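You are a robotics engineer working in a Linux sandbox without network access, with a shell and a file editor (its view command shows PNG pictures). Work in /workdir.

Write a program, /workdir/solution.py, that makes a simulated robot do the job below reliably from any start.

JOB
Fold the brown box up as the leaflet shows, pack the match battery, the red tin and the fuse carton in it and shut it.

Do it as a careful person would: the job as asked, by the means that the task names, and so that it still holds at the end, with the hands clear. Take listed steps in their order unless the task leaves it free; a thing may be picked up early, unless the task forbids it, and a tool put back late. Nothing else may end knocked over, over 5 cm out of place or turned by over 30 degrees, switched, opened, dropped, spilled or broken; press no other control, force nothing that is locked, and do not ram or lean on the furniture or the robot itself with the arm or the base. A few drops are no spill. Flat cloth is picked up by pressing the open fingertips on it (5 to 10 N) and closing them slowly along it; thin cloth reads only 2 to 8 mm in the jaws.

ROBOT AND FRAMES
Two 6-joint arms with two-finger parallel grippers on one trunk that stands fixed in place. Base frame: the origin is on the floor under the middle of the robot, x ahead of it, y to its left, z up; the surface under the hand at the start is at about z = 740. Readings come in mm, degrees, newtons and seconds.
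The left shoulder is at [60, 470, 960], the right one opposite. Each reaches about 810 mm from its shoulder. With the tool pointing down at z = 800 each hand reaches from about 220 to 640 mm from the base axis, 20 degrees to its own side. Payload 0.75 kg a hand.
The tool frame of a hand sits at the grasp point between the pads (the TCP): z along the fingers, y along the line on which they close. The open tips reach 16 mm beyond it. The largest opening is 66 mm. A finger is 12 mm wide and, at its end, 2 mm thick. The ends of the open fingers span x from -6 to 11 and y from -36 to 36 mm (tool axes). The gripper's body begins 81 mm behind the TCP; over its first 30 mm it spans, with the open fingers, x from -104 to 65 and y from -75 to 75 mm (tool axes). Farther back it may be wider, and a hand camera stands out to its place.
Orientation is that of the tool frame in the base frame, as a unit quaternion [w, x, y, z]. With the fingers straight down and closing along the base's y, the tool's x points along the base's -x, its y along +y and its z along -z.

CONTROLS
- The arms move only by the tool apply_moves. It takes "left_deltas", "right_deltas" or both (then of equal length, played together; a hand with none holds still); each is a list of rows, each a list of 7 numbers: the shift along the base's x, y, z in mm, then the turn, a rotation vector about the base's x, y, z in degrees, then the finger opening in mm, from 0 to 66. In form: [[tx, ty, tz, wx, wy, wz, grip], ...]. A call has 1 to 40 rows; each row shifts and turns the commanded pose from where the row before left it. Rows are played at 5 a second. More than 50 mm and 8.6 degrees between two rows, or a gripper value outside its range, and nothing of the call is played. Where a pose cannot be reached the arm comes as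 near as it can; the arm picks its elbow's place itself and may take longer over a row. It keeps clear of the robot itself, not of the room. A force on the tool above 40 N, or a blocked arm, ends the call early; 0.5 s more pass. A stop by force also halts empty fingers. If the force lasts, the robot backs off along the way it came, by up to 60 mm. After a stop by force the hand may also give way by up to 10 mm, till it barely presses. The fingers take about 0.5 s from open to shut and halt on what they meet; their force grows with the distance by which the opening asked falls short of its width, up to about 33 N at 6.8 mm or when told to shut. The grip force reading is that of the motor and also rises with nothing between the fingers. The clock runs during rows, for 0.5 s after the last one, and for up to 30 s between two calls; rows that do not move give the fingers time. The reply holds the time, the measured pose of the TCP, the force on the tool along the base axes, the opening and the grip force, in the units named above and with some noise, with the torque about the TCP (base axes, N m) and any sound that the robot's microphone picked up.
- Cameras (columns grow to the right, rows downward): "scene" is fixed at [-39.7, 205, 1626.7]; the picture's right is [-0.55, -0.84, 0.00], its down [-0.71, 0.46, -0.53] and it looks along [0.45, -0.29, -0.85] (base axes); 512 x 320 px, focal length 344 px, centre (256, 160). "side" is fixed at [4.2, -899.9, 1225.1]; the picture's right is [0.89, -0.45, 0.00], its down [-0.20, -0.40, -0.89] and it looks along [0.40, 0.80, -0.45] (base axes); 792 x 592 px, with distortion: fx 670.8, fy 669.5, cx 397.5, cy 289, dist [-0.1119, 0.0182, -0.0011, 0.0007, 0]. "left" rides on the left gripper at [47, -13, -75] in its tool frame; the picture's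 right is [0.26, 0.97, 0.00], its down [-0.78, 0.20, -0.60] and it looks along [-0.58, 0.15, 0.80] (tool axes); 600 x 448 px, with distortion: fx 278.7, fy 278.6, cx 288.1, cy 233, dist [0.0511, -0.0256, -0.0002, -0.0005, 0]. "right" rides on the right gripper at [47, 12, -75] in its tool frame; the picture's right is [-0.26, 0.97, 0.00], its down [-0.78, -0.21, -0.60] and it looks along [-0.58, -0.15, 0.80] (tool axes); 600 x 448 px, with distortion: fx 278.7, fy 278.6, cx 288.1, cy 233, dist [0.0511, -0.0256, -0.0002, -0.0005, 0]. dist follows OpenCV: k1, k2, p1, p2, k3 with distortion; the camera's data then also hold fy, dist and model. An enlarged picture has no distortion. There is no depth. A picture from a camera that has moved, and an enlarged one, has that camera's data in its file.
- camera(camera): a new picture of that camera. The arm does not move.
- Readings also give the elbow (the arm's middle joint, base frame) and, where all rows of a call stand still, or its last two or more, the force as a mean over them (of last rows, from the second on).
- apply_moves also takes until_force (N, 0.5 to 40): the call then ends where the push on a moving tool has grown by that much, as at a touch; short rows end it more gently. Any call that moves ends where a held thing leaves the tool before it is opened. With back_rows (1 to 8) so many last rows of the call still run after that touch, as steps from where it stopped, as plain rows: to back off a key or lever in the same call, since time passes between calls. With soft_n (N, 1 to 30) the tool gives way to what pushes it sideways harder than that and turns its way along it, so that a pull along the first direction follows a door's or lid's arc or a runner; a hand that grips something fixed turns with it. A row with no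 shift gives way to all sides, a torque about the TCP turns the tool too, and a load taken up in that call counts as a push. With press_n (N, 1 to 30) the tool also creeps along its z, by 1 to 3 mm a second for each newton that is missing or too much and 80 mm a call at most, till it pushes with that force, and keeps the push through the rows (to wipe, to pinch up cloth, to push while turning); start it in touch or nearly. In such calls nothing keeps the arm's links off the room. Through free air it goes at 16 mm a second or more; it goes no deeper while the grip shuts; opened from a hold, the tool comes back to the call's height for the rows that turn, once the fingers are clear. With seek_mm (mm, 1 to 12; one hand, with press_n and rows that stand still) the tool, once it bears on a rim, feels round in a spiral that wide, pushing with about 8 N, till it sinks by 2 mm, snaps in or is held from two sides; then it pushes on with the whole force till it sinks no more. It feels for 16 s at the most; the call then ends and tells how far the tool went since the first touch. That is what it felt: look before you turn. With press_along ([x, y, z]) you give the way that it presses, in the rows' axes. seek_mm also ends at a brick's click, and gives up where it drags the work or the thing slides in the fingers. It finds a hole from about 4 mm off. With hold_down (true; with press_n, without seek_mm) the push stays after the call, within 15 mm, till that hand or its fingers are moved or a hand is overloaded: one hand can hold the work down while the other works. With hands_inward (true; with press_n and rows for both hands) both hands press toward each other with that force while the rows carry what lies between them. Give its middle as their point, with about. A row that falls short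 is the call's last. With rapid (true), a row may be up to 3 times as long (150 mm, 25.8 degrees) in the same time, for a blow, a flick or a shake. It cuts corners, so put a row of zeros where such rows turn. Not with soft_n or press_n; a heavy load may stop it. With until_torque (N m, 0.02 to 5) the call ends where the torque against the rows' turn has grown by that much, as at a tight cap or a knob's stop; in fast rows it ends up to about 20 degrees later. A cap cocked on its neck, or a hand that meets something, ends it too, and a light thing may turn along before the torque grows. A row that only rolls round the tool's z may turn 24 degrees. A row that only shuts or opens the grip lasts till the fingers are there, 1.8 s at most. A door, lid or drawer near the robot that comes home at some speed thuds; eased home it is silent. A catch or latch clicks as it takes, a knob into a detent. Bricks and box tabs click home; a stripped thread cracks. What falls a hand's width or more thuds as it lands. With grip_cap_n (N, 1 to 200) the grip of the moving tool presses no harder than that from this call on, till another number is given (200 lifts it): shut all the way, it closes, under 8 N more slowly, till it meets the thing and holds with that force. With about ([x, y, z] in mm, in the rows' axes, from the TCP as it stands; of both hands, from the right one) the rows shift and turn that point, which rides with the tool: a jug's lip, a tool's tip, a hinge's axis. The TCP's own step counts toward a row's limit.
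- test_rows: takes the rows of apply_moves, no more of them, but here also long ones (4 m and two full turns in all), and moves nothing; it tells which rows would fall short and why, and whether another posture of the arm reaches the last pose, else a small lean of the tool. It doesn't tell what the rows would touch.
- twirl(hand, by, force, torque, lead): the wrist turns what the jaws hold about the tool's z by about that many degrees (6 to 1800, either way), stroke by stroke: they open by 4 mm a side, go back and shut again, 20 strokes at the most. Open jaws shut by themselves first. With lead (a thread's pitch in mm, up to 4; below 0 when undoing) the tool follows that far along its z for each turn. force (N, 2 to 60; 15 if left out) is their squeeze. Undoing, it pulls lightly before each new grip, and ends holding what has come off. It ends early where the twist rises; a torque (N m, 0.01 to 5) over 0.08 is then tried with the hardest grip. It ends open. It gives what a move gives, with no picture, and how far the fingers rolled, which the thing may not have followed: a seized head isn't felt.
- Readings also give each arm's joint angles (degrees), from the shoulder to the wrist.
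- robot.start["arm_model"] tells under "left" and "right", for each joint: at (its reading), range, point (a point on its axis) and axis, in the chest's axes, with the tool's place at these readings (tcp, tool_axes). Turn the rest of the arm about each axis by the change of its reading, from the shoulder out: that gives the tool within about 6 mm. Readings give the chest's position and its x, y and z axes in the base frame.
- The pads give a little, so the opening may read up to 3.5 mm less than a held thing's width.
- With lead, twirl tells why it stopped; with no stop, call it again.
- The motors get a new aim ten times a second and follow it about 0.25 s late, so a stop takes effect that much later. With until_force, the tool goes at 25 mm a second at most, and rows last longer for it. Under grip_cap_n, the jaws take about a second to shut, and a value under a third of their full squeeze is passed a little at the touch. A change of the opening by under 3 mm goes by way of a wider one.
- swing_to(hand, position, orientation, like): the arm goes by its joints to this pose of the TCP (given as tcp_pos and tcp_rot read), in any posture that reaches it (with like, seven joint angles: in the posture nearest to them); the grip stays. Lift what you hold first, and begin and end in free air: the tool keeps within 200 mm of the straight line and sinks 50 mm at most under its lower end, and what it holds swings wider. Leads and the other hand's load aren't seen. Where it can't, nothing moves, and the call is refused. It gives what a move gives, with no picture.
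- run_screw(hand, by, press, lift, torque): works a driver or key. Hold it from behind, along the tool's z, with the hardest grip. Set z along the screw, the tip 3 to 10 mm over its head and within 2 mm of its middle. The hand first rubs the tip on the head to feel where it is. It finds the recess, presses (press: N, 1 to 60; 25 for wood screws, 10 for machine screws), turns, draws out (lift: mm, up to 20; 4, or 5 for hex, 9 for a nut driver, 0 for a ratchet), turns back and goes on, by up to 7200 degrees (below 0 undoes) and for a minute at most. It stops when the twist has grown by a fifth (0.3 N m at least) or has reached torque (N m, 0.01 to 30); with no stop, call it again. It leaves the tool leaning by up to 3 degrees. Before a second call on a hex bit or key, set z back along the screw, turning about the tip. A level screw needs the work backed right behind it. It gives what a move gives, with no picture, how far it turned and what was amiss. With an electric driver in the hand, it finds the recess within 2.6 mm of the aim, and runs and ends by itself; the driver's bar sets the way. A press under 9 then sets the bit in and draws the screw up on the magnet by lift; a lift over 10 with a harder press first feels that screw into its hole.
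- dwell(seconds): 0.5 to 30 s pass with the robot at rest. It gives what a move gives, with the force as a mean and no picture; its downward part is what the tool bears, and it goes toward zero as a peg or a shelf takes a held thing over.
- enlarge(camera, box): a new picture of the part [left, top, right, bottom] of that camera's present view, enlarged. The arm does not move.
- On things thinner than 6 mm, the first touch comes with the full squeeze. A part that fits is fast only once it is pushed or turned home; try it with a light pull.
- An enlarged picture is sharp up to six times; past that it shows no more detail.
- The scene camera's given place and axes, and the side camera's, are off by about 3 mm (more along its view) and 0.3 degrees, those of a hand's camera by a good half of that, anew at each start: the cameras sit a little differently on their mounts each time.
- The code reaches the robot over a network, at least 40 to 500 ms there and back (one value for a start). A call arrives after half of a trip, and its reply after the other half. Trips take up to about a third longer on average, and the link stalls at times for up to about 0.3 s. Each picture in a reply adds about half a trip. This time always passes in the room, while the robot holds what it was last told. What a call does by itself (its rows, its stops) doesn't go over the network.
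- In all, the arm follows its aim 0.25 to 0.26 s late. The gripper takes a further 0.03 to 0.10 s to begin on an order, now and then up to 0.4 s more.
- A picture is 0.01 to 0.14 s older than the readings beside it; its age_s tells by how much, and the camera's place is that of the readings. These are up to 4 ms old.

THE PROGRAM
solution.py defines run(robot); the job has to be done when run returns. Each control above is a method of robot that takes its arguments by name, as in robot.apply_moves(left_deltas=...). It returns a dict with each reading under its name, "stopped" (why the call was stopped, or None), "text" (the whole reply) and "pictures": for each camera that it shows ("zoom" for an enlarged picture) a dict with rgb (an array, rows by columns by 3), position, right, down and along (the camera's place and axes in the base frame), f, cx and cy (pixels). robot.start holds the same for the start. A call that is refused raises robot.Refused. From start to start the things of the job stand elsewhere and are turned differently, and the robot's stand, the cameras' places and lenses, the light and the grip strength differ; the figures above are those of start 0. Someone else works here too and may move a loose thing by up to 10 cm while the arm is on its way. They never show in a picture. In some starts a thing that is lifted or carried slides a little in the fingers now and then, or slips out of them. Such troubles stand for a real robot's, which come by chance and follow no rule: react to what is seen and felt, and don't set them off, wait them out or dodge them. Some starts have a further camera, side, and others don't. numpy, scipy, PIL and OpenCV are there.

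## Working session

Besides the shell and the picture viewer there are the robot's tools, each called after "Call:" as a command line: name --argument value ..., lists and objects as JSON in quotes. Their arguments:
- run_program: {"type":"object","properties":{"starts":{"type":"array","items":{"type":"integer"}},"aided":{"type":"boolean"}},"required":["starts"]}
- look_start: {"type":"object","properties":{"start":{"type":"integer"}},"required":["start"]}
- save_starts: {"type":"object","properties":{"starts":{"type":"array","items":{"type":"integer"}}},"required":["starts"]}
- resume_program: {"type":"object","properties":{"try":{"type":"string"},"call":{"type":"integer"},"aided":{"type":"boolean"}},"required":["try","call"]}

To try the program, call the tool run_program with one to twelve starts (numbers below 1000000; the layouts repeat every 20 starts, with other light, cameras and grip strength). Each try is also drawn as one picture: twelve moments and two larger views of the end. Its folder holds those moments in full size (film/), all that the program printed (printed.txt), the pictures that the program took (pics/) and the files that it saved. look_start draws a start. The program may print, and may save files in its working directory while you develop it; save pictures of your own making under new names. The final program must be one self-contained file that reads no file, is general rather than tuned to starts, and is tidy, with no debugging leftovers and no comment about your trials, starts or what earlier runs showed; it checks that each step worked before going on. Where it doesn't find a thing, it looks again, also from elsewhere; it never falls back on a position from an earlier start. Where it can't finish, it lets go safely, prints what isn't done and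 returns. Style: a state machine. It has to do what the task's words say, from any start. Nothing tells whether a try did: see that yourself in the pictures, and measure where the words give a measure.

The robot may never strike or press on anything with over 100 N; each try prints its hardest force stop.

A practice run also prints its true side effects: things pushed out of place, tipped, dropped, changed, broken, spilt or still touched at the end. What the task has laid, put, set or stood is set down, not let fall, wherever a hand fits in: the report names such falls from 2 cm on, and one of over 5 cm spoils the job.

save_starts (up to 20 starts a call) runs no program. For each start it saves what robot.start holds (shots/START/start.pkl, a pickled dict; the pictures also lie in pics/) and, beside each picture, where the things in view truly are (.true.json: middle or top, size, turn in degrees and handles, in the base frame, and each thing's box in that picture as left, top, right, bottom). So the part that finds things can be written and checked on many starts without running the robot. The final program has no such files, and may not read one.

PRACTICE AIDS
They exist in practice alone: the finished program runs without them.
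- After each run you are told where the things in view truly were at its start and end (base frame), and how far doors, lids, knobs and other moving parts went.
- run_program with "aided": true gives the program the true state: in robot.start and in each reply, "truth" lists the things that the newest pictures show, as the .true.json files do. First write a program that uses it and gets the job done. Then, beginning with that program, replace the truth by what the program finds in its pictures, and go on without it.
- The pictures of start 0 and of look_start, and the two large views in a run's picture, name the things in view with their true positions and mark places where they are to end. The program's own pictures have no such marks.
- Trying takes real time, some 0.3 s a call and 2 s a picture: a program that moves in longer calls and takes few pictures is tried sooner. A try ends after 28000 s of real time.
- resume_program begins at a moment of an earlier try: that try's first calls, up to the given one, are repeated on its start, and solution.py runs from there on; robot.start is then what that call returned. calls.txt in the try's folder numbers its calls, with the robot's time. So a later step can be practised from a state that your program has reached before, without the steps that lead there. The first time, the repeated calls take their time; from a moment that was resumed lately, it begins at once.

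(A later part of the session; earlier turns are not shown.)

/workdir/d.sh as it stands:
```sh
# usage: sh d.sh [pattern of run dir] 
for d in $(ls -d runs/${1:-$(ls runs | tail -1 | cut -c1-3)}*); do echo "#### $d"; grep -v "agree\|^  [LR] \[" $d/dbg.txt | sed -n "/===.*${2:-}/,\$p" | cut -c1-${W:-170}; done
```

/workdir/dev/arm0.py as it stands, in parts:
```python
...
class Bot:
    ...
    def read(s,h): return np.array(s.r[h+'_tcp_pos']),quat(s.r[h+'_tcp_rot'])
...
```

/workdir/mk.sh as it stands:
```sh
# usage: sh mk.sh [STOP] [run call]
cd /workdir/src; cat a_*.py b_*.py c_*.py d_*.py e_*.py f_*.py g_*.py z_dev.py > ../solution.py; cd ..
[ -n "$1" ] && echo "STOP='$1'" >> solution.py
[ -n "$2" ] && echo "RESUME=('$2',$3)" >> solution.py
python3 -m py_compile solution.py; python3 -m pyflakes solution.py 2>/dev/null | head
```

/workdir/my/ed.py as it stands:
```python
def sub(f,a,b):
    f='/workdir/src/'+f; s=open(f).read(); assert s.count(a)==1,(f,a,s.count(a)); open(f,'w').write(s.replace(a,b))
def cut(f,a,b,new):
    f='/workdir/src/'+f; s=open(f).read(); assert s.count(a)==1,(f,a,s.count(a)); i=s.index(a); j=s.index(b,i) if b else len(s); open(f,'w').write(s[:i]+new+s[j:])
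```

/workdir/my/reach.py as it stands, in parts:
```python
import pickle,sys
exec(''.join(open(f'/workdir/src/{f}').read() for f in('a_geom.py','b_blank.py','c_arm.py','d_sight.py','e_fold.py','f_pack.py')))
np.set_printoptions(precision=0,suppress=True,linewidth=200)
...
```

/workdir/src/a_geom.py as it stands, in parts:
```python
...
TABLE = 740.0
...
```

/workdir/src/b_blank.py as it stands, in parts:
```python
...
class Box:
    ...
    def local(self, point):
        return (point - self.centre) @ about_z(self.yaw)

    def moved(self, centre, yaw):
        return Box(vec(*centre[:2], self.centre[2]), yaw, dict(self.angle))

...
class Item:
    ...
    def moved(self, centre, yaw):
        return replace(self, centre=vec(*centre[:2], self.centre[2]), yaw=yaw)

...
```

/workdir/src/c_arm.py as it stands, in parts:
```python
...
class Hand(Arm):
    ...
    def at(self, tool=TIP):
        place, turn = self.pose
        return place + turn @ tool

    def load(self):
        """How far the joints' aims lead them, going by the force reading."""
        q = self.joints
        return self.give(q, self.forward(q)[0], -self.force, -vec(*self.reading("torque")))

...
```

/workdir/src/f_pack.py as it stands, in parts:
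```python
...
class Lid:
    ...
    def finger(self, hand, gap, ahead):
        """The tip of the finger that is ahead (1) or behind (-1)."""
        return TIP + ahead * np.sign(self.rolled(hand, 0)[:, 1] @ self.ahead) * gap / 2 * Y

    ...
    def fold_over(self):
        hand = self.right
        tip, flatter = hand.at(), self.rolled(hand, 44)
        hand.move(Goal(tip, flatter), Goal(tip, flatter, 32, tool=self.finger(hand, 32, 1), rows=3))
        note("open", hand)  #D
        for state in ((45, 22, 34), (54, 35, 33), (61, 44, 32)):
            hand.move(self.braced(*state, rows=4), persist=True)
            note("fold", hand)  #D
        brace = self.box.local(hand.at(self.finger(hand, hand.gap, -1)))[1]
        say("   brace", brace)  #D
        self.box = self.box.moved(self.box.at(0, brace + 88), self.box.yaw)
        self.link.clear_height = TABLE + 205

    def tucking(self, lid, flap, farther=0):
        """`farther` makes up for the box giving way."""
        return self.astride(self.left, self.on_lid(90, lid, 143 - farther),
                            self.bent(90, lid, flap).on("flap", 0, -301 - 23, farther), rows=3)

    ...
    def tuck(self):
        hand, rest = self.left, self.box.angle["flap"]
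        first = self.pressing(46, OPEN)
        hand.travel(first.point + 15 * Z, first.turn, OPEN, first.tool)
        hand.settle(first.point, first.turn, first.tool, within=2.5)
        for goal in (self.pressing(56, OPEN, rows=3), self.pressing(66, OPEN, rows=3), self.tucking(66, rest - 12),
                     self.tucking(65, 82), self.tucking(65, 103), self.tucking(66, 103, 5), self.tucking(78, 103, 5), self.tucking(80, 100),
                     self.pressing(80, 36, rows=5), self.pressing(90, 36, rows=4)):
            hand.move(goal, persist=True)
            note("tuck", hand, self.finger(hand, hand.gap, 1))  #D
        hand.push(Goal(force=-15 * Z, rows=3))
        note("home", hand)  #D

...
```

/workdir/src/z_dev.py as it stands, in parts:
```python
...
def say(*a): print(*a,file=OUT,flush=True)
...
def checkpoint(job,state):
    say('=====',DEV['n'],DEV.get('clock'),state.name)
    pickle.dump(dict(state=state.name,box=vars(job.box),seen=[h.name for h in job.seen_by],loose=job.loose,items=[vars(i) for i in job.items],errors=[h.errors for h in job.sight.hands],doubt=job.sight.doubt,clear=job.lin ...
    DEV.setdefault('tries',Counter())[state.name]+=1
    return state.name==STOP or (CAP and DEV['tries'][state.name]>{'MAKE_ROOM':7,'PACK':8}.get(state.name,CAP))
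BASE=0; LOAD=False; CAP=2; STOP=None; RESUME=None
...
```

View /workdir/runs/083_start9/film.png

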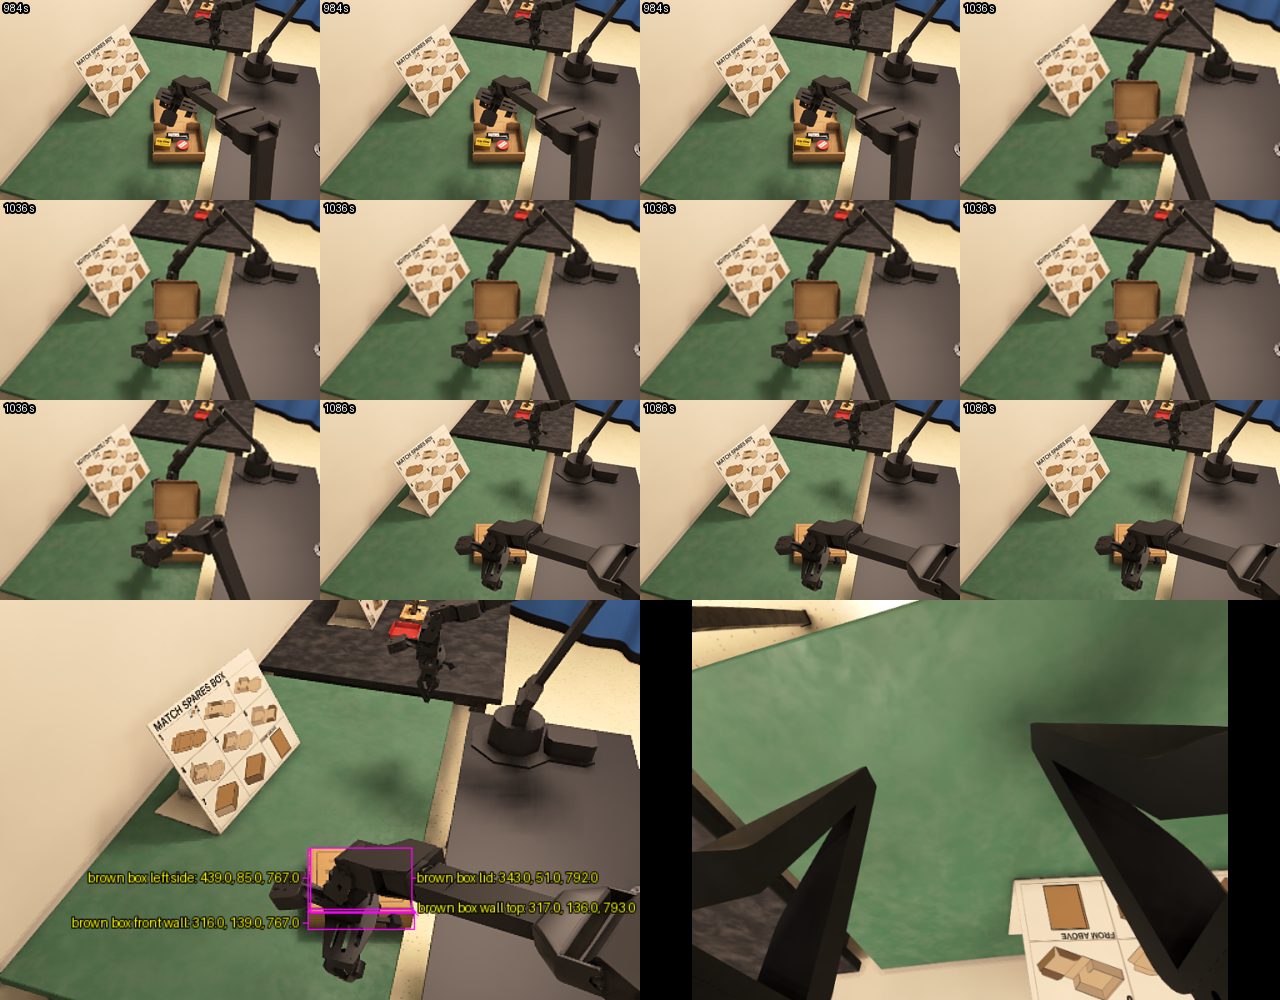

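```bash
cd /workdir; cat > my/e1.py <<'EOF'
exec(open('/workdir/my/ed.py').read())
sub('f_pack.py','''        brace = self.box.local(hand.at(self.finger(hand, hand.gap, -1)))[1]
        say("   brace", brace)  #D
        self.box = self.box.moved(self.box.at(0, brace + 88), self.box.yaw)
        self.link.clear_height = TABLE + 205
''','')
sub('f_pack.py','''        hand, rest = self.left, self.box.angle["flap"]
        first =''','''        """Bend the flap in and press the lid down; the box backs up against the bracing finger."""
        hand, rest = self.left, self.box.angle["flap"]
        brace = self.box.local(self.right.at(self.finger(self.right, self.right.gap, -1)))[1]
        say("   brace", brace)  #D
        self.box = self.box.moved(self.box.at(0, brace + 88), self.box.yaw)
        self.link.clear_height = TABLE + 205
        first =''')
sub('f_pack.py','''self.tucking(66, 103, 5), self.tucking(78, 103, 5)''','''self.tucking(66, 103, 7), self.tucking(78, 103, 7)''')
sub('z_dev.py','CAP=2','CAP=4')
sub('z_dev.py',"{'MAKE_ROOM':7,'PACK':8}","{'MAKE_ROOM':10,'PACK':9}")
EOF
python3 my/e1.py; cp -r src src_first_shut; sh mk.sh ''
```

```text
(no output)
```

Call:
run_program --starts '[33]' --aided true

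```text
start 33: the program ran to its end; ended at 330 s after 296 calls; force stops 1, the hardest at 40 N; side effects: none; picture: runs/084_start33/film.png
truly, at the start (base frame, mm): brown box middle [311.0, -270.0, 741.0], turned -180.0 degrees; match battery middle [381.0, 145.0, 749.0], turned 28.0 degrees; brown box inside top [311.0, -272.0, 743.0], turned -180.0 degrees; red tin middle [346.0, 19.0, 751.0], turned -180.0 degrees; fuse carton middle [515.0, -48.0, 750.0], turned 100.0 degrees; brown box left back ear middle [438.0, -382.0, 741.0], turned to 0.0 degrees (shut 90.0, open 0.0); brown box inner wall middle [310.0, -101.0, 741.0], turned to -0.0 degrees (shut 90.0, open 0.0); brown box left lid wing middle [429.0, -493.0, 741.0], turned to 0.0 degrees (shut 90.0, open 0.0); brown box left side middle [438.0, -270.0, 741.0], turned to 0.0 degrees (shut 90.0, open 0.0); brown box back wall middle [311.0, -383.0, 741.0], turned to -0.0 degrees (shut 90.0, open 0.0); brown box wall top middle [310.0, -129.0, 741.0], turned to -0.0 degrees (shut 90.0, open 0.0); brown box lid middle [312.0, -490.0, 741.0], turned to 0.0 degrees (shut 90.0, open 0.0); brown box front wall middle [311.0, -158.0, 741.0], turned to -0.0 degrees (shut 90.0, open 0.0); leaflet middle [700.0, -314.0, 873.0], turned -83.0 degrees; brown box left front ear middle [438.0, -157.0, 741.0], turned to -0.0 degrees (shut 90.0, open 0.0); brown box right front ear middle [184.0, -158.0, 741.0], turned to -0.0 degrees (shut 90.0, open 0.0)
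truly, at the end (base frame, mm): brown box middle [328.0, -270.0, 742.0], turned 180.0 degrees; match battery middle [526.0, 267.0, 749.0], turned 88.0 degrees; brown box inside top [328.0, -272.0, 743.0], turned 180.0 degrees; red tin middle [266.0, 266.0, 751.0], turned -178.0 degrees; fuse carton middle [515.0, -48.0, 750.0], turned 100.0 degrees; brown box left front ear middle [455.0, -158.0, 742.0], turned to -0.0 degrees (shut 90.0, open 0.0); brown box inner wall middle [328.0, -101.0, 742.0], turned to -0.0 degrees (shut 90.0, open 0.0); brown box lid middle [328.0, -489.0, 741.0], turned to 0.0 degrees (shut 90.0, open 0.0); brown box wall top middle [328.0, -129.0, 742.0], turned to -0.0 degrees (shut 90.0, open 0.0); brown box right lid wing middle [212.0, -493.0, 742.0], turned to 0.0 degrees (shut 90.0, open 0.0); brown box front wall middle [328.0, -158.0, 742.0], turned to 0.0 degrees (shut 90.0, open 0.0); brown box back wall middle [328.0, -382.0, 742.0], turned to -0.0 degrees (shut 90.0, open 0.0); brown box lid flap middle [328.0, -592.0, 741.0], turned to 0.0 degrees (shut 90.0, open 0.0); brown box right back ear middle [201.0, -382.0, 742.0], turned to 0.1 degrees (shut 90.0, open 0.0); brown box left lid wing middle [445.0, -493.0, 742.0], turned to 0.0 degrees (shut 90.0, open 0.0); brown box left side middle [456.0, -270.0, 742.0], turned to 0.2 degrees (shut 90.0, open 0.0)
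truly, parts that move: brown box left back ear turns from 90 (shut) to 0 (open) degrees: 0 at the start, 0 to 0.1 on the way, 0.1 at the end; brown box inner wall turns from 90 (shut) to 0 (open) degrees: -0 at the start, -0 to -0 on the way, -0 at the end; brown box left lid wing turns from 90 (shut) to 0 (open) degrees: 0 at the start, 0 to 0 on the way, 0 at the end; brown box left side turns from 90 (shut) to 0 (open) degrees: 0 at the start, 0 to 0.2 on the way, 0.2 at the end; brown box back wall turns from 90 (shut) to 0 (open) degrees: -0 at the start, -0 to 0.1 on the way, -0 at the end; brown box wall top turns from 90 (shut) to 0 (open) degrees: -0 at the start, -0 to -0 on the way, -0 at the end; brown box lid turns from 90 (shut) to 0 (open) degrees: 0 at the start, -0.1 to 0 on the way, 0 at the end; brown box front wall turns from 90 (shut) to 0 (open) degrees: -0 at the start, -0 to -0 on the way, 0 at the end
```

```bash
cd /workdir; cat > s.sh <<'EOF'
# usage: sh s.sh [run]  : overview of a run
for d in $(ls -d runs/${1:-$(ls runs | tail -1 | cut -c1-3)}*); do echo "#### $d"; grep "=====\|TROUBLE\|>>\|FAILED\|SPOT\|scan" $d/dbg.txt | grep -v "held thing" | cut -c1-${W:-150}; grep LOOK $d/dbg.txt | tail -1 | cut -c1-260; cat $d/printed.txt | tail -8; done
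EOF
sh s.sh
```

```text
#### runs/084_start33
===== 0 0.0 FIND
===== 34 52.3 MAKE_ROOM
   >> 39 stopped in row 5 (right hand): the force on the tool passed its limit at 40 N (the readings are from after the stop); the commanded pose is n
scan match battery 0.45 [382. 150. 740.] 120.0
scan red tin 0.29 [394. 130. 740.] 0.0
scan fuse carton 0.26 [378. 154. 740.] 120.0
56 SPOT 3 fuse carton 0.41 [375. 159. 740.] -62 TRUE [515.0, -48.0, 750.0] -80.0 0
scan fuse carton 0.26 [386. 138. 740.] 120.0
64 SPOT 4 fuse carton 0.41 [378. 160. 740.] -64 TRUE [515.0, -48.0, 750.0] -80.0 0
scan fuse carton 0.30 [378. 154. 740.] 135.0
72 SPOT 5 fuse carton 0.41 [377. 160. 740.] -59 TRUE [515.0, -48.0, 750.0] -80.0 0
scan fuse carton 0.30 [386. 138. 740.] 285.0
80 SPOT 6 fuse carton 0.41 [377. 159. 740.] -55 TRUE [515.0, -48.0, 750.0] -80.0 0
TROUBLE the fuse carton is not to be seen
===== 80 101.8 MAKE_ROOM
82 SPOT 7 match battery 0.92 [385. 146. 740.] -60 TRUE [381.0, 145.0, 749.0] -62.0 0
===== 93 120.9 MAKE_ROOM
95 SPOT 8 fuse carton 0.27 [462. 246. 740.] 65 TRUE [515.0, -48.0, 750.0] -80.0 0
scan fuse carton 0.23 [518. -38. 740.] 285.0
103 SPOT 9 fuse carton 0.25 [597.  70. 740.] 63 TRUE [515.0, -48.0, 750.0] -80.0 0
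scan fuse carton 0.23 [518. -38. 740.] 285.0
111 SPOT 10 fuse carton 0.25 [595.  68. 740.] 59 TRUE [515.0, -48.0, 750.0] -80.0 0
scan fuse carton 0.22 [510. -74. 740.] 285.0
119 SPOT 11 fuse carton 0.25 [582.  32. 740.] 63 TRUE [515.0, -48.0, 750.0] -80.0 0
TROUBLE the fuse carton is not to be seen
===== 119 145.9 MAKE_ROOM
121 SPOT 12 red tin 0.24 [456. 229. 740.] 0 TRUE [346.0, 19.0, 751.0] 0.0 0
scan red tin 0.24 [350.  18. 740.] 0.0
129 SPOT 13 red tin 0.76 [347.  21. 740.] 0 TRUE [346.0, 19.0, 751.0] 0.0 0
===== 140 172.8 MAKE_ROOM
142 SPOT 14 fuse carton 0.27 [ 423. -163.  740.] 53 TRUE [515.0, -48.0, 750.0] -80.0 0
scan fuse carton 0.26 [518. -38. 740.] 450.0
150 SPOT 15 fuse carton 0.27 [ 433. -132.  740.] 54 TRUE [515.0, -48.0, 750.0] -80.0 0
scan fuse carton 0.25 [514. -38. 740.] 465.0
158 SPOT 16 fuse carton 0.27 [ 424. -135.  740.] 53 TRUE [515.0, -48.0, 750.0] -80.0 0
scan fuse carton 0.25 [514. -58. 740.] 525.0
166 SPOT 17 fuse carton 0.26 [ 424. -154.  740.] 53 TRUE [515.0, -48.0, 750.0] -80.0 0
TROUBLE the fuse carton is not to be seen
===== 166 200.6 MAKE_ROOM
168 SPOT 18 fuse carton 0.28 [ 430. -147.  740.] 55 TRUE [515.0, -48.0, 750.0] -80.0 0
scan fuse carton 0.26 [518. -38. 740.] 630.0
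176 SPOT 19 fuse carton 0.27 [ 427. -128.  740.] 52 TRUE [515.0, -48.0, 750.0] -80.0 0
scan fuse carton 0.24 [514. -38. 740.] 630.0
184 SPOT 20 fuse carton 0.27 [ 424. -133.  740.] 52 TRUE [515.0, -48.0, 750.0] -80.0 0
scan fuse carton 0.25 [514. -58. 740.] 705.0
192 SPOT 21 fuse carton 0.24 [ 420. -162.  740.] 7 TRUE [515.0, -48.0, 750.0] -80.0 0
TROUBLE the fuse carton is not to be seen
===== 192 225.9 MAKE_ROOM
194 SPOT 22 fuse carton 0.28 [ 430. -148.  740.] 55 TRUE [515.0, -48.0, 750.0] -80.0 0
scan fuse carton 0.26 [518. -38. 740.] 810.0
202 SPOT 23 fuse carton 0.26 [487.  74. 740.] -88 TRUE [515.0, -48.0, 750.0] -80.0 0
scan fuse carton 0.25 [518. -38. 740.] 825.0
210 SPOT 24 fuse carton 0.27 [ 430. -136.  740.] 55 TRUE [515.0, -48.0, 750.0] -80.0 0
scan fuse carton 0.25 [514. -62. 740.] 885.0
218 SPOT 25 fuse carton 0.24 [ 424. -163.  740.] 5 TRUE [515.0, -48.0, 750.0] -80.0 0
TROUBLE the fuse carton is not to be seen
===== 218 252.0 MAKE_ROOM
220 SPOT 26 fuse carton 0.24 [ 436. -164.  740.] 1 TRUE [515.0, -48.0, 750.0] -80.0 0
scan fuse carton 0.25 [518. -38. 740.] 990.0
228 SPOT 27 fuse carton 0.27 [ 429. -129.  740.] 52 TRUE [515.0, -48.0, 750.0] -80.0 0
scan fuse carton 0.25 [518. -38. 740.] 1005.0
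236 SPOT 28 fuse carton 0.27 [ 426. -134.  740.] 51 TRUE [515.0, -48.0, 750.0] -80.0 0
scan fuse carton 0.25 [514. -62. 740.] 1065.0
244 SPOT 29 fuse carton 0.24 [ 422. -161.  740.] 7 TRUE [515.0, -48.0, 750.0] -80.0 0
TROUBLE the fuse carton is not to be seen
===== 244 278.2 MAKE_ROOM
246 SPOT 30 fuse carton 0.27 [ 430. -155.  740.] 55 TRUE [515.0, -48.0, 750.0] -80.0 0
scan fuse carton 0.26 [518. -38. 740.] 1170.0
254 SPOT 31 fuse carton 0.27 [ 429. -132.  740.] 54 TRUE [515.0, -48.0, 750.0] -80.0 0
scan fuse carton 0.25 [514. -38. 740.] 1185.0
262 SPOT 32 fuse carton 0.27 [ 424. -134.  740.] 53 TRUE [515.0, -48.0, 750.0] -80.0 0
scan fuse carton 0.25 [514. -42. 740.] 1185.0
270 SPOT 33 fuse carton 0.27 [ 423. -133.  740.] 53 TRUE [515.0, -48.0, 750.0] -80.0 0
TROUBLE the fuse carton is not to be seen
===== 270 303.7 MAKE_ROOM
272 SPOT 34 fuse carton 0.27 [ 430. -137.  740.] 55 TRUE [515.0, -48.0, 750.0] -80.0 0
scan fuse carton 0.24 [518. -38. 740.] 1350.0
280 SPOT 35 fuse carton 0.27 [ 428. -130.  740.] 54 TRUE [515.0, -48.0, 750.0] -80.0 0
scan fuse carton 0.25 [514. -38. 740.] 1365.0
288 SPOT 36 fuse carton 0.27 [ 421. -134.  740.] 53 TRUE [515.0, -48.0, 750.0] -80.0 0
scan fuse carton 0.25 [514. -58. 740.] 1425.0
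296 SPOT 37 fuse carton 0.24 [ 422. -161.  740.] 7 TRUE [515.0, -48.0, 750.0] -80.0 0
TROUBLE the fuse carton is not to be seen
===== 296 329.0 MAKE_ROOM
47 70.3 LOOK 2  | 330.7 -268.6 0.0   TRUE  | 328 -270 0
```

```bash
cd /workdir; W=200 sh d.sh | head -30; ls runs/084*/pics | grep png | sed -n 20,45p | tr '\n' ' '; python3 - <<'EOF'
import glob,cv2,numpy as np
f=sorted(glob.glob('/workdir/runs/084*/pics/*.png'))
print(len(f))
import pickle
ims=[]
for k in (3,9,13):
    d=pickle.load(open(glob.glob(f'/workdir/runs/084*/item{k:02d}.pkl')[0],'rb')); ims.append(cv2.imdecode(d['views'][0]['rgb'],1)[...,::-1])
d=pickle.load(open(glob.glob(f'/workdir/runs/084*/item14.pkl')[0],'rb')); ims.append(cv2.imdecode(d['views'][0]['rgb'],1)[...,::-1])
cv2.imwrite('/workdir/my/a.png',np.vstack([np.hstack(ims[:2]),np.hstack(ims[2:])]))
EOF
```

```text
#### runs/084_start33
===== 0 0.0 FIND
34 52.3 LOOK 1  | 313.5 -269.0 0.3   TRUE  | 311 -270 0
===== 34 52.3 MAKE_ROOM
38 58.8 R pressed [ -2.  -32.1   4. ] F [-0. -1. 13.] g 29.8 0.1  | 311 -270 0
   >> 39 stopped in row 5 (right hand): the force on the tool passed its limit at 40 N (the readings are from after the stop); the commanded pose is now the measured one
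39 60.4 R dragged [-19.3 -31.4   4.1] F [-1. -1.  5.] g 29.9 0.1  | 315 -270 0
40 62.0 R dragged [ -4.5 -31.4   4. ] F [-11.  -2.  17.] g 30.0 0.0  | 330 -269 0
47 70.3 LOOK 2  | 330.7 -268.6 0.0   TRUE  | 328 -270 0
scan match battery 0.45 [382. 150. 740.] 120.0
scan red tin 0.29 [394. 130. 740.] 0.0
scan fuse carton 0.26 [378. 154. 740.] 120.0
56 SPOT 3 fuse carton 0.41 [375. 159. 740.] -62 TRUE [515.0, -48.0, 750.0] -80.0 0
scan fuse carton 0.26 [386. 138. 740.] 120.0
64 SPOT 4 fuse carton 0.41 [378. 160. 740.] -64 TRUE [515.0, -48.0, 750.0] -80.0 0
scan fuse carton 0.30 [378. 154. 740.] 135.0
72 SPOT 5 fuse carton 0.41 [377. 160. 740.] -59 TRUE [515.0, -48.0, 750.0] -80.0 0
scan fuse carton 0.30 [386. 138. 740.] 285.0
80 SPOT 6 fuse carton 0.41 [377. 159. 740.] -55 TRUE [515.0, -48.0, 750.0] -80.0 0
TROUBLE the fuse carton is not to be seen
===== 80 101.8 MAKE_ROOM
82 SPOT 7 match battery 0.92 [385. 146. 740.] -60 TRUE [381.0, 145.0, 749.0] -62.0 0
   glance 0.87 [0. 0. 0.]
86 108.9 L around [ 50.4 418.7   1.2] F [-7.  7.  6.] g 54.0 0.0  | 328 -270 0
87 111.2 L gripped [ 53.6 417.4   1.1] F [0. 0. 6.] g 33.3 20.1  | 328 -270 0
91 118.2 L set [196.6 538.3   1.9] F [ 3. -1. 13.] g 33.3 19.8  | 328 -270 0
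===== 93 120.9 MAKE_ROOM
95 SPOT 8 fuse carton 0.27 [462. 246. 740.] 65 TRUE [515.0, -48.0, 750.0] -80.0 0
scan fuse carton 0.23 [518. -38. 740.] 285.0
103 SPOT 9 fuse carton 0.25 [597.  70. 740.] 63 TRUE [515.0, -48.0, 750.0] -80.0 0
036_right.png 039_right.png 041_right.png 044_right.png 055_right.png 057_right.png 061_left.png 063_left.png 064_scene.png 065_side.png 067_left.png 069_left.png 072_left.png 073_scene.png 074_side.png 076_left.png 078_left.png 081_left.png 082_scene.png 083_side.png 085_left.png 087_left.png 090_left.png 091_scene.png 092_side.png 094_left.png 166
```

View /workdir/my/a.png

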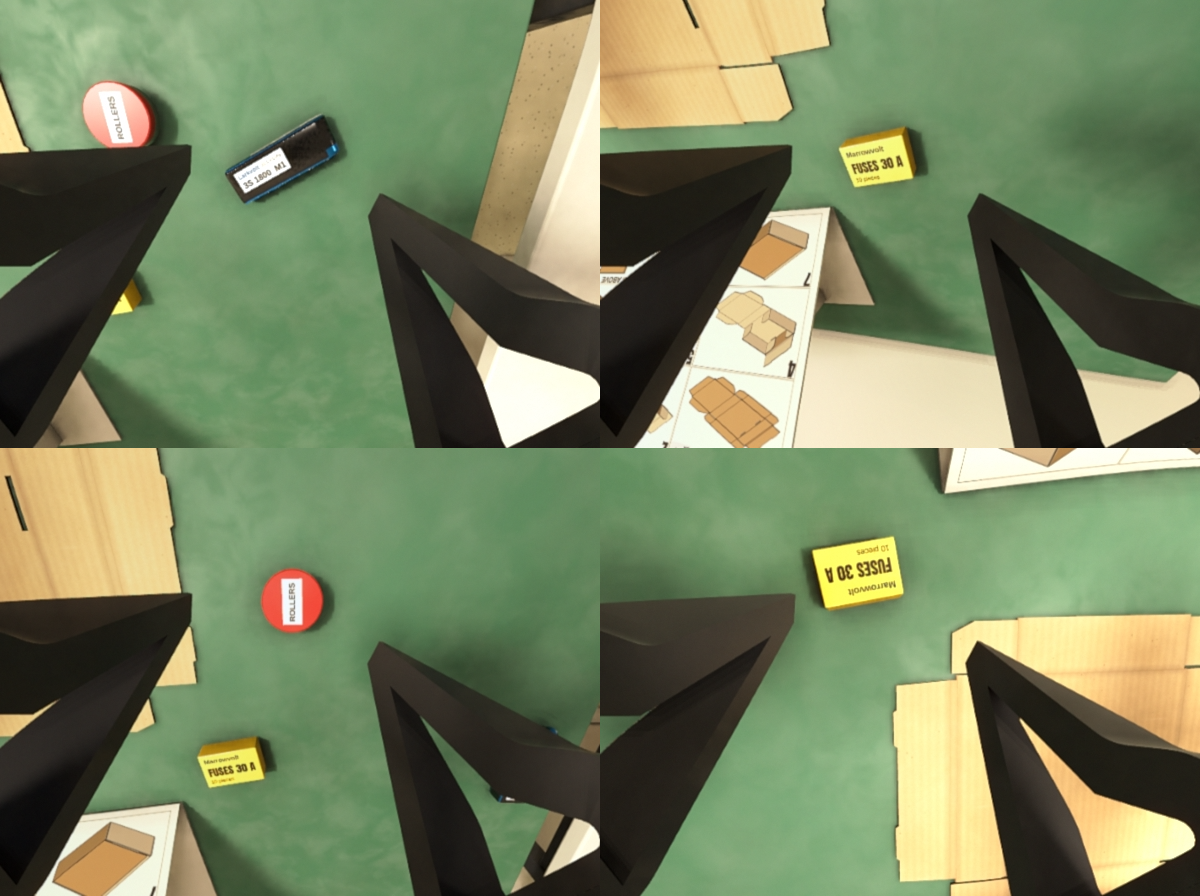

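```bash
cd /workdir && wc -l src/*.py && cat src/a_geom.py src/b_blank.py
```

```text
   85 src/a_geom.py
  140 src/b_blank.py
  318 src/c_arm.py
  315 src/d_sight.py
  350 src/e_fold.py
  215 src/f_pack.py
  400 src/g_job.py
    7 src/t1.py
    7 src/t2.py
    7 src/t3.py
   12 src/t4.py
   11 src/t5.py
   10 src/t6.py
   10 src/t7.py
    8 src/t8.py
   62 src/z_dev.py
 1957 total
"""Fold the brown box, pack the battery, the tin and the carton in it, and shut it.

Lengths are in mm, angles in degrees and forces in N, in the base frame unless told otherwise.
"""
import re
from collections import Counter
from contextlib import suppress
from dataclasses import dataclass, field, replace
from enum import Enum

import cv2
import numpy as np
from scipy import ndimage
from scipy.spatial.transform import Rotation

X, Y, Z = np.eye(3)
TABLE = 740.0


class Trouble(Exception):
    """A step that cannot be finished."""


# ---------------------------------------------------------------- geometry

def vec(*values):
    return np.array(values, float)


def norm(v):
    return float(np.linalg.norm(v))


def unit(v):
    return np.asarray(v, float) / norm(v)


def cos(angle):
    return np.cos(np.radians(angle))


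def sin(angle):
    return np.sin(np.radians(angle))


def atan2(y, x):
    return np.degrees(np.arctan2(y, x))


def wrap(angle, period=360):
    return (angle + period / 2) % period - period / 2


def turn_by(rotation_vector):
    return cv2.Rodrigues(np.radians(np.asarray(rotation_vector, float)))[0]


def turn_vector(matrix):
    return Rotation.from_matrix(matrix).as_rotvec(degrees=True)


def about_z(angle):
    c, s = cos(angle), sin(angle)
    return np.array([[c, -s, 0], [s, c, 0], [0, 0, 1]])


def about_y(angle):
    c, s = cos(angle), sin(angle)
    return np.array([[c, 0, s], [0, 1, 0], [-s, 0, c]])


def level(azimuth):
    return vec(cos(azimuth), sin(azimuth), 0)


def upright(x_axis):
    """The tool pointing straight down, with its x along x_axis."""
    x = unit(np.asarray(x_axis, float) * [1, 1, 0])
    return np.column_stack([x, np.cross(-Z, x), -Z])


def leaning(turn, toward, angle):
    """The tool at `turn`, tipped so that its fingers point by `angle` toward a level direction."""
    return turn_by(angle * np.cross(unit(toward), Z)) @ turn


# ---------------------------------------------------------------- the blank
# Box frame: u across the box, v toward its front wall, w up from the table.

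CARD = 3.0


def mirrored(outline):
    return [(-u, v) for u, v in outline[::-1]]


def symmetric(half):
    return half + mirrored(half)


@dataclass
class Panel:
    parent: str
    pivot: tuple      # a point of its crease on the flat blank
    outward: tuple    # the way that it extends from the crease
    outline: list

    @property
    def length(self):
        """From the pivot straight out to the edge."""
        points = np.array(self.outline) - self.pivot
        out, aside = points @ self.outward, points @ (-self.outward[1], self.outward[0])
        return max(np.interp(0, *zip(*sorted([(aside[i - 1], out[i - 1]), (aside[i], out[i])])))
                   for i in range(len(out)) if aside[i - 1] * aside[i] < 0)


SIDE = [(101.5, -83), (152, -83), (152, 83), (101.5, 83)]
FRONT_EAR = [(104.5, 83), (150, 83), (150, 124), (140.3, 143.5), (104.5, 143.5)]
BACK_EAR = [(104.5, -83), (104.5, -141), (140.3, -141), (150, -121.5), (150, -83)]
WING = [(97, -295), (139.3, -277.5), (139.3, -190.5), (131, -174), (124, -162), (114, -151),
        (104, -144.5), (97, -143.5)]
PANELS = {
    "base": Panel(None, (0, 0), (0, 1), symmetric([(101.5, -86.5), (101.5, 86.5)])),
    "far side": Panel("base", (101.5, 0), (1, 0), SIDE),
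    "near side": Panel("base", (-101.5, 0), (-1, 0), mirrored(SIDE)),
    "far front ear": Panel("far side", (127, 83), (0, 1), FRONT_EAR),
    "near front ear": Panel("near side", (-127, 83), (0, 1), mirrored(FRONT_EAR)),
    "far back ear": Panel("far side", (127, -83), (0, -1), BACK_EAR),
    "near back ear": Panel("near side", (-127, -83), (0, -1), mirrored(BACK_EAR)),
    "front": Panel("base", (0, 86.5), (0, 1), symmetric([(102.5, 86.5), (102.5, 137.5)])),
    "top": Panel("front", (0, 137.5), (0, 1), symmetric([(98.5, 137.5), (98.5, 144.4)])),
    "inner": Panel("top", (0, 144.4), (0, 1), symmetric(
        [(98.5, 144.4), (95.7, 194), (73.5, 194), (71.5, 197.3), (41, 197.3), (39, 194)])),
    "back": Panel("base", (0, -86.5), (0, -1), symmetric([(101.5, -137.6), (101.5, -86.5)])),
    "lid": Panel("back", (0, -137.6), (0, -1), symmetric([(97, -301), (97, -137.6)])),
    "far wing": Panel("lid", (97, -232), (1, 0), WING),
    "near wing": Panel("lid", (-97, -232), (-1, 0), mirrored(WING)),
    "flap": Panel("lid", (0, -301), (0, -1), symmetric([(80, -344), (91.5, -301)])),
}


@dataclass
class Box:
    centre: np.ndarray    # the middle of the base's underside
    yaw: float
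    angle: dict = field(default_factory=lambda: dict.fromkeys(PANELS, 0.0))

    def way(self, u, v, w=0):
        return about_z(self.yaw) @ vec(u, v, w)

    def at(self, u, v, w=0):
        return self.centre + self.way(u, v, w)

    def local(self, point):
        return (point - self.centre) @ about_z(self.yaw)

    def moved(self, centre, yaw):
        return Box(vec(*centre[:2], self.centre[2]), yaw, dict(self.angle))

    def frames(self):
        """For each panel the turn and shift that take the flat blank's points to their places."""
        frames = {"base": (about_z(self.yaw), self.centre)}
        for name, panel in PANELS.items():
            if panel.parent:
                turn, shift = frames[panel.parent]
                pivot = vec(*panel.pivot, CARD / 2)
                fold = turn_by(self.angle[name] * vec(panel.outward[1], -panel.outward[0], 0))
                frames[name] = turn @ fold, shift + turn @ (pivot - fold @ pivot)
        return frames

    def on(self, name, u, v, w=CARD / 2):
        turn, shift = self.frames()[name]
        return shift + turn @ vec(u, v, w)

    def corners(self):
        """The corners of every panel."""
        return [shift + np.array([(u, v, CARD / 2) for u, v in PANELS[name].outline]) @ turn.T
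                for name, (turn, shift) in self.frames().items()]

    def bent(self, **angles):
        return Box(self.centre, self.yaw, {**self.angle, **angles})

    @staticmethod
    def shades(view):
        """How much each pixel speaks for lying on the box, and for lying beside it."""
        return view.card - view.mat, view.mat - view.card


# ---------------------------------------------------------------- the things to pack

@dataclass
class Item:
    name: str
    size: tuple               # length, width and height
    colour: str
    berth: tuple              # its place in the box
    centre: np.ndarray = None  # the middle of its underside
    yaw: float = 0.0           # the way that its length lies

    @property
    def round(self):
        return self.size[0] == self.size[1]

    def moved(self, centre, yaw):
        return replace(self, centre=vec(*centre[:2], self.centre[2]), yaw=yaw)

    @property
    def footprint(self):
        ring = ([level(angle) for angle in range(0, 360, 20)] if self.round
                else [X + Y, Y - X, -X - Y, X - Y])
        return self.centre + (np.array(ring) * self.size / 2) @ about_z(self.yaw).T

    def corners(self):
        """The corners of every face."""
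        low = self.footprint
        high = low + self.size[2] * Z
        return [high] + [np.array([low[i - 1], low[i], high[i], high[i - 1]]) for i in range(len(low))]

    def shades(self, view):
        """How much each pixel speaks for lying on the item, and for lying beside it."""
        own = getattr(view, self.colour)
        labelled = own if self.colour == "plain" else 1.5 * own + .2 * view.plain
        ground = view.mat + view.card
        return labelled - ground - (view.red + view.yellow) * (1 - own), ground - own
```

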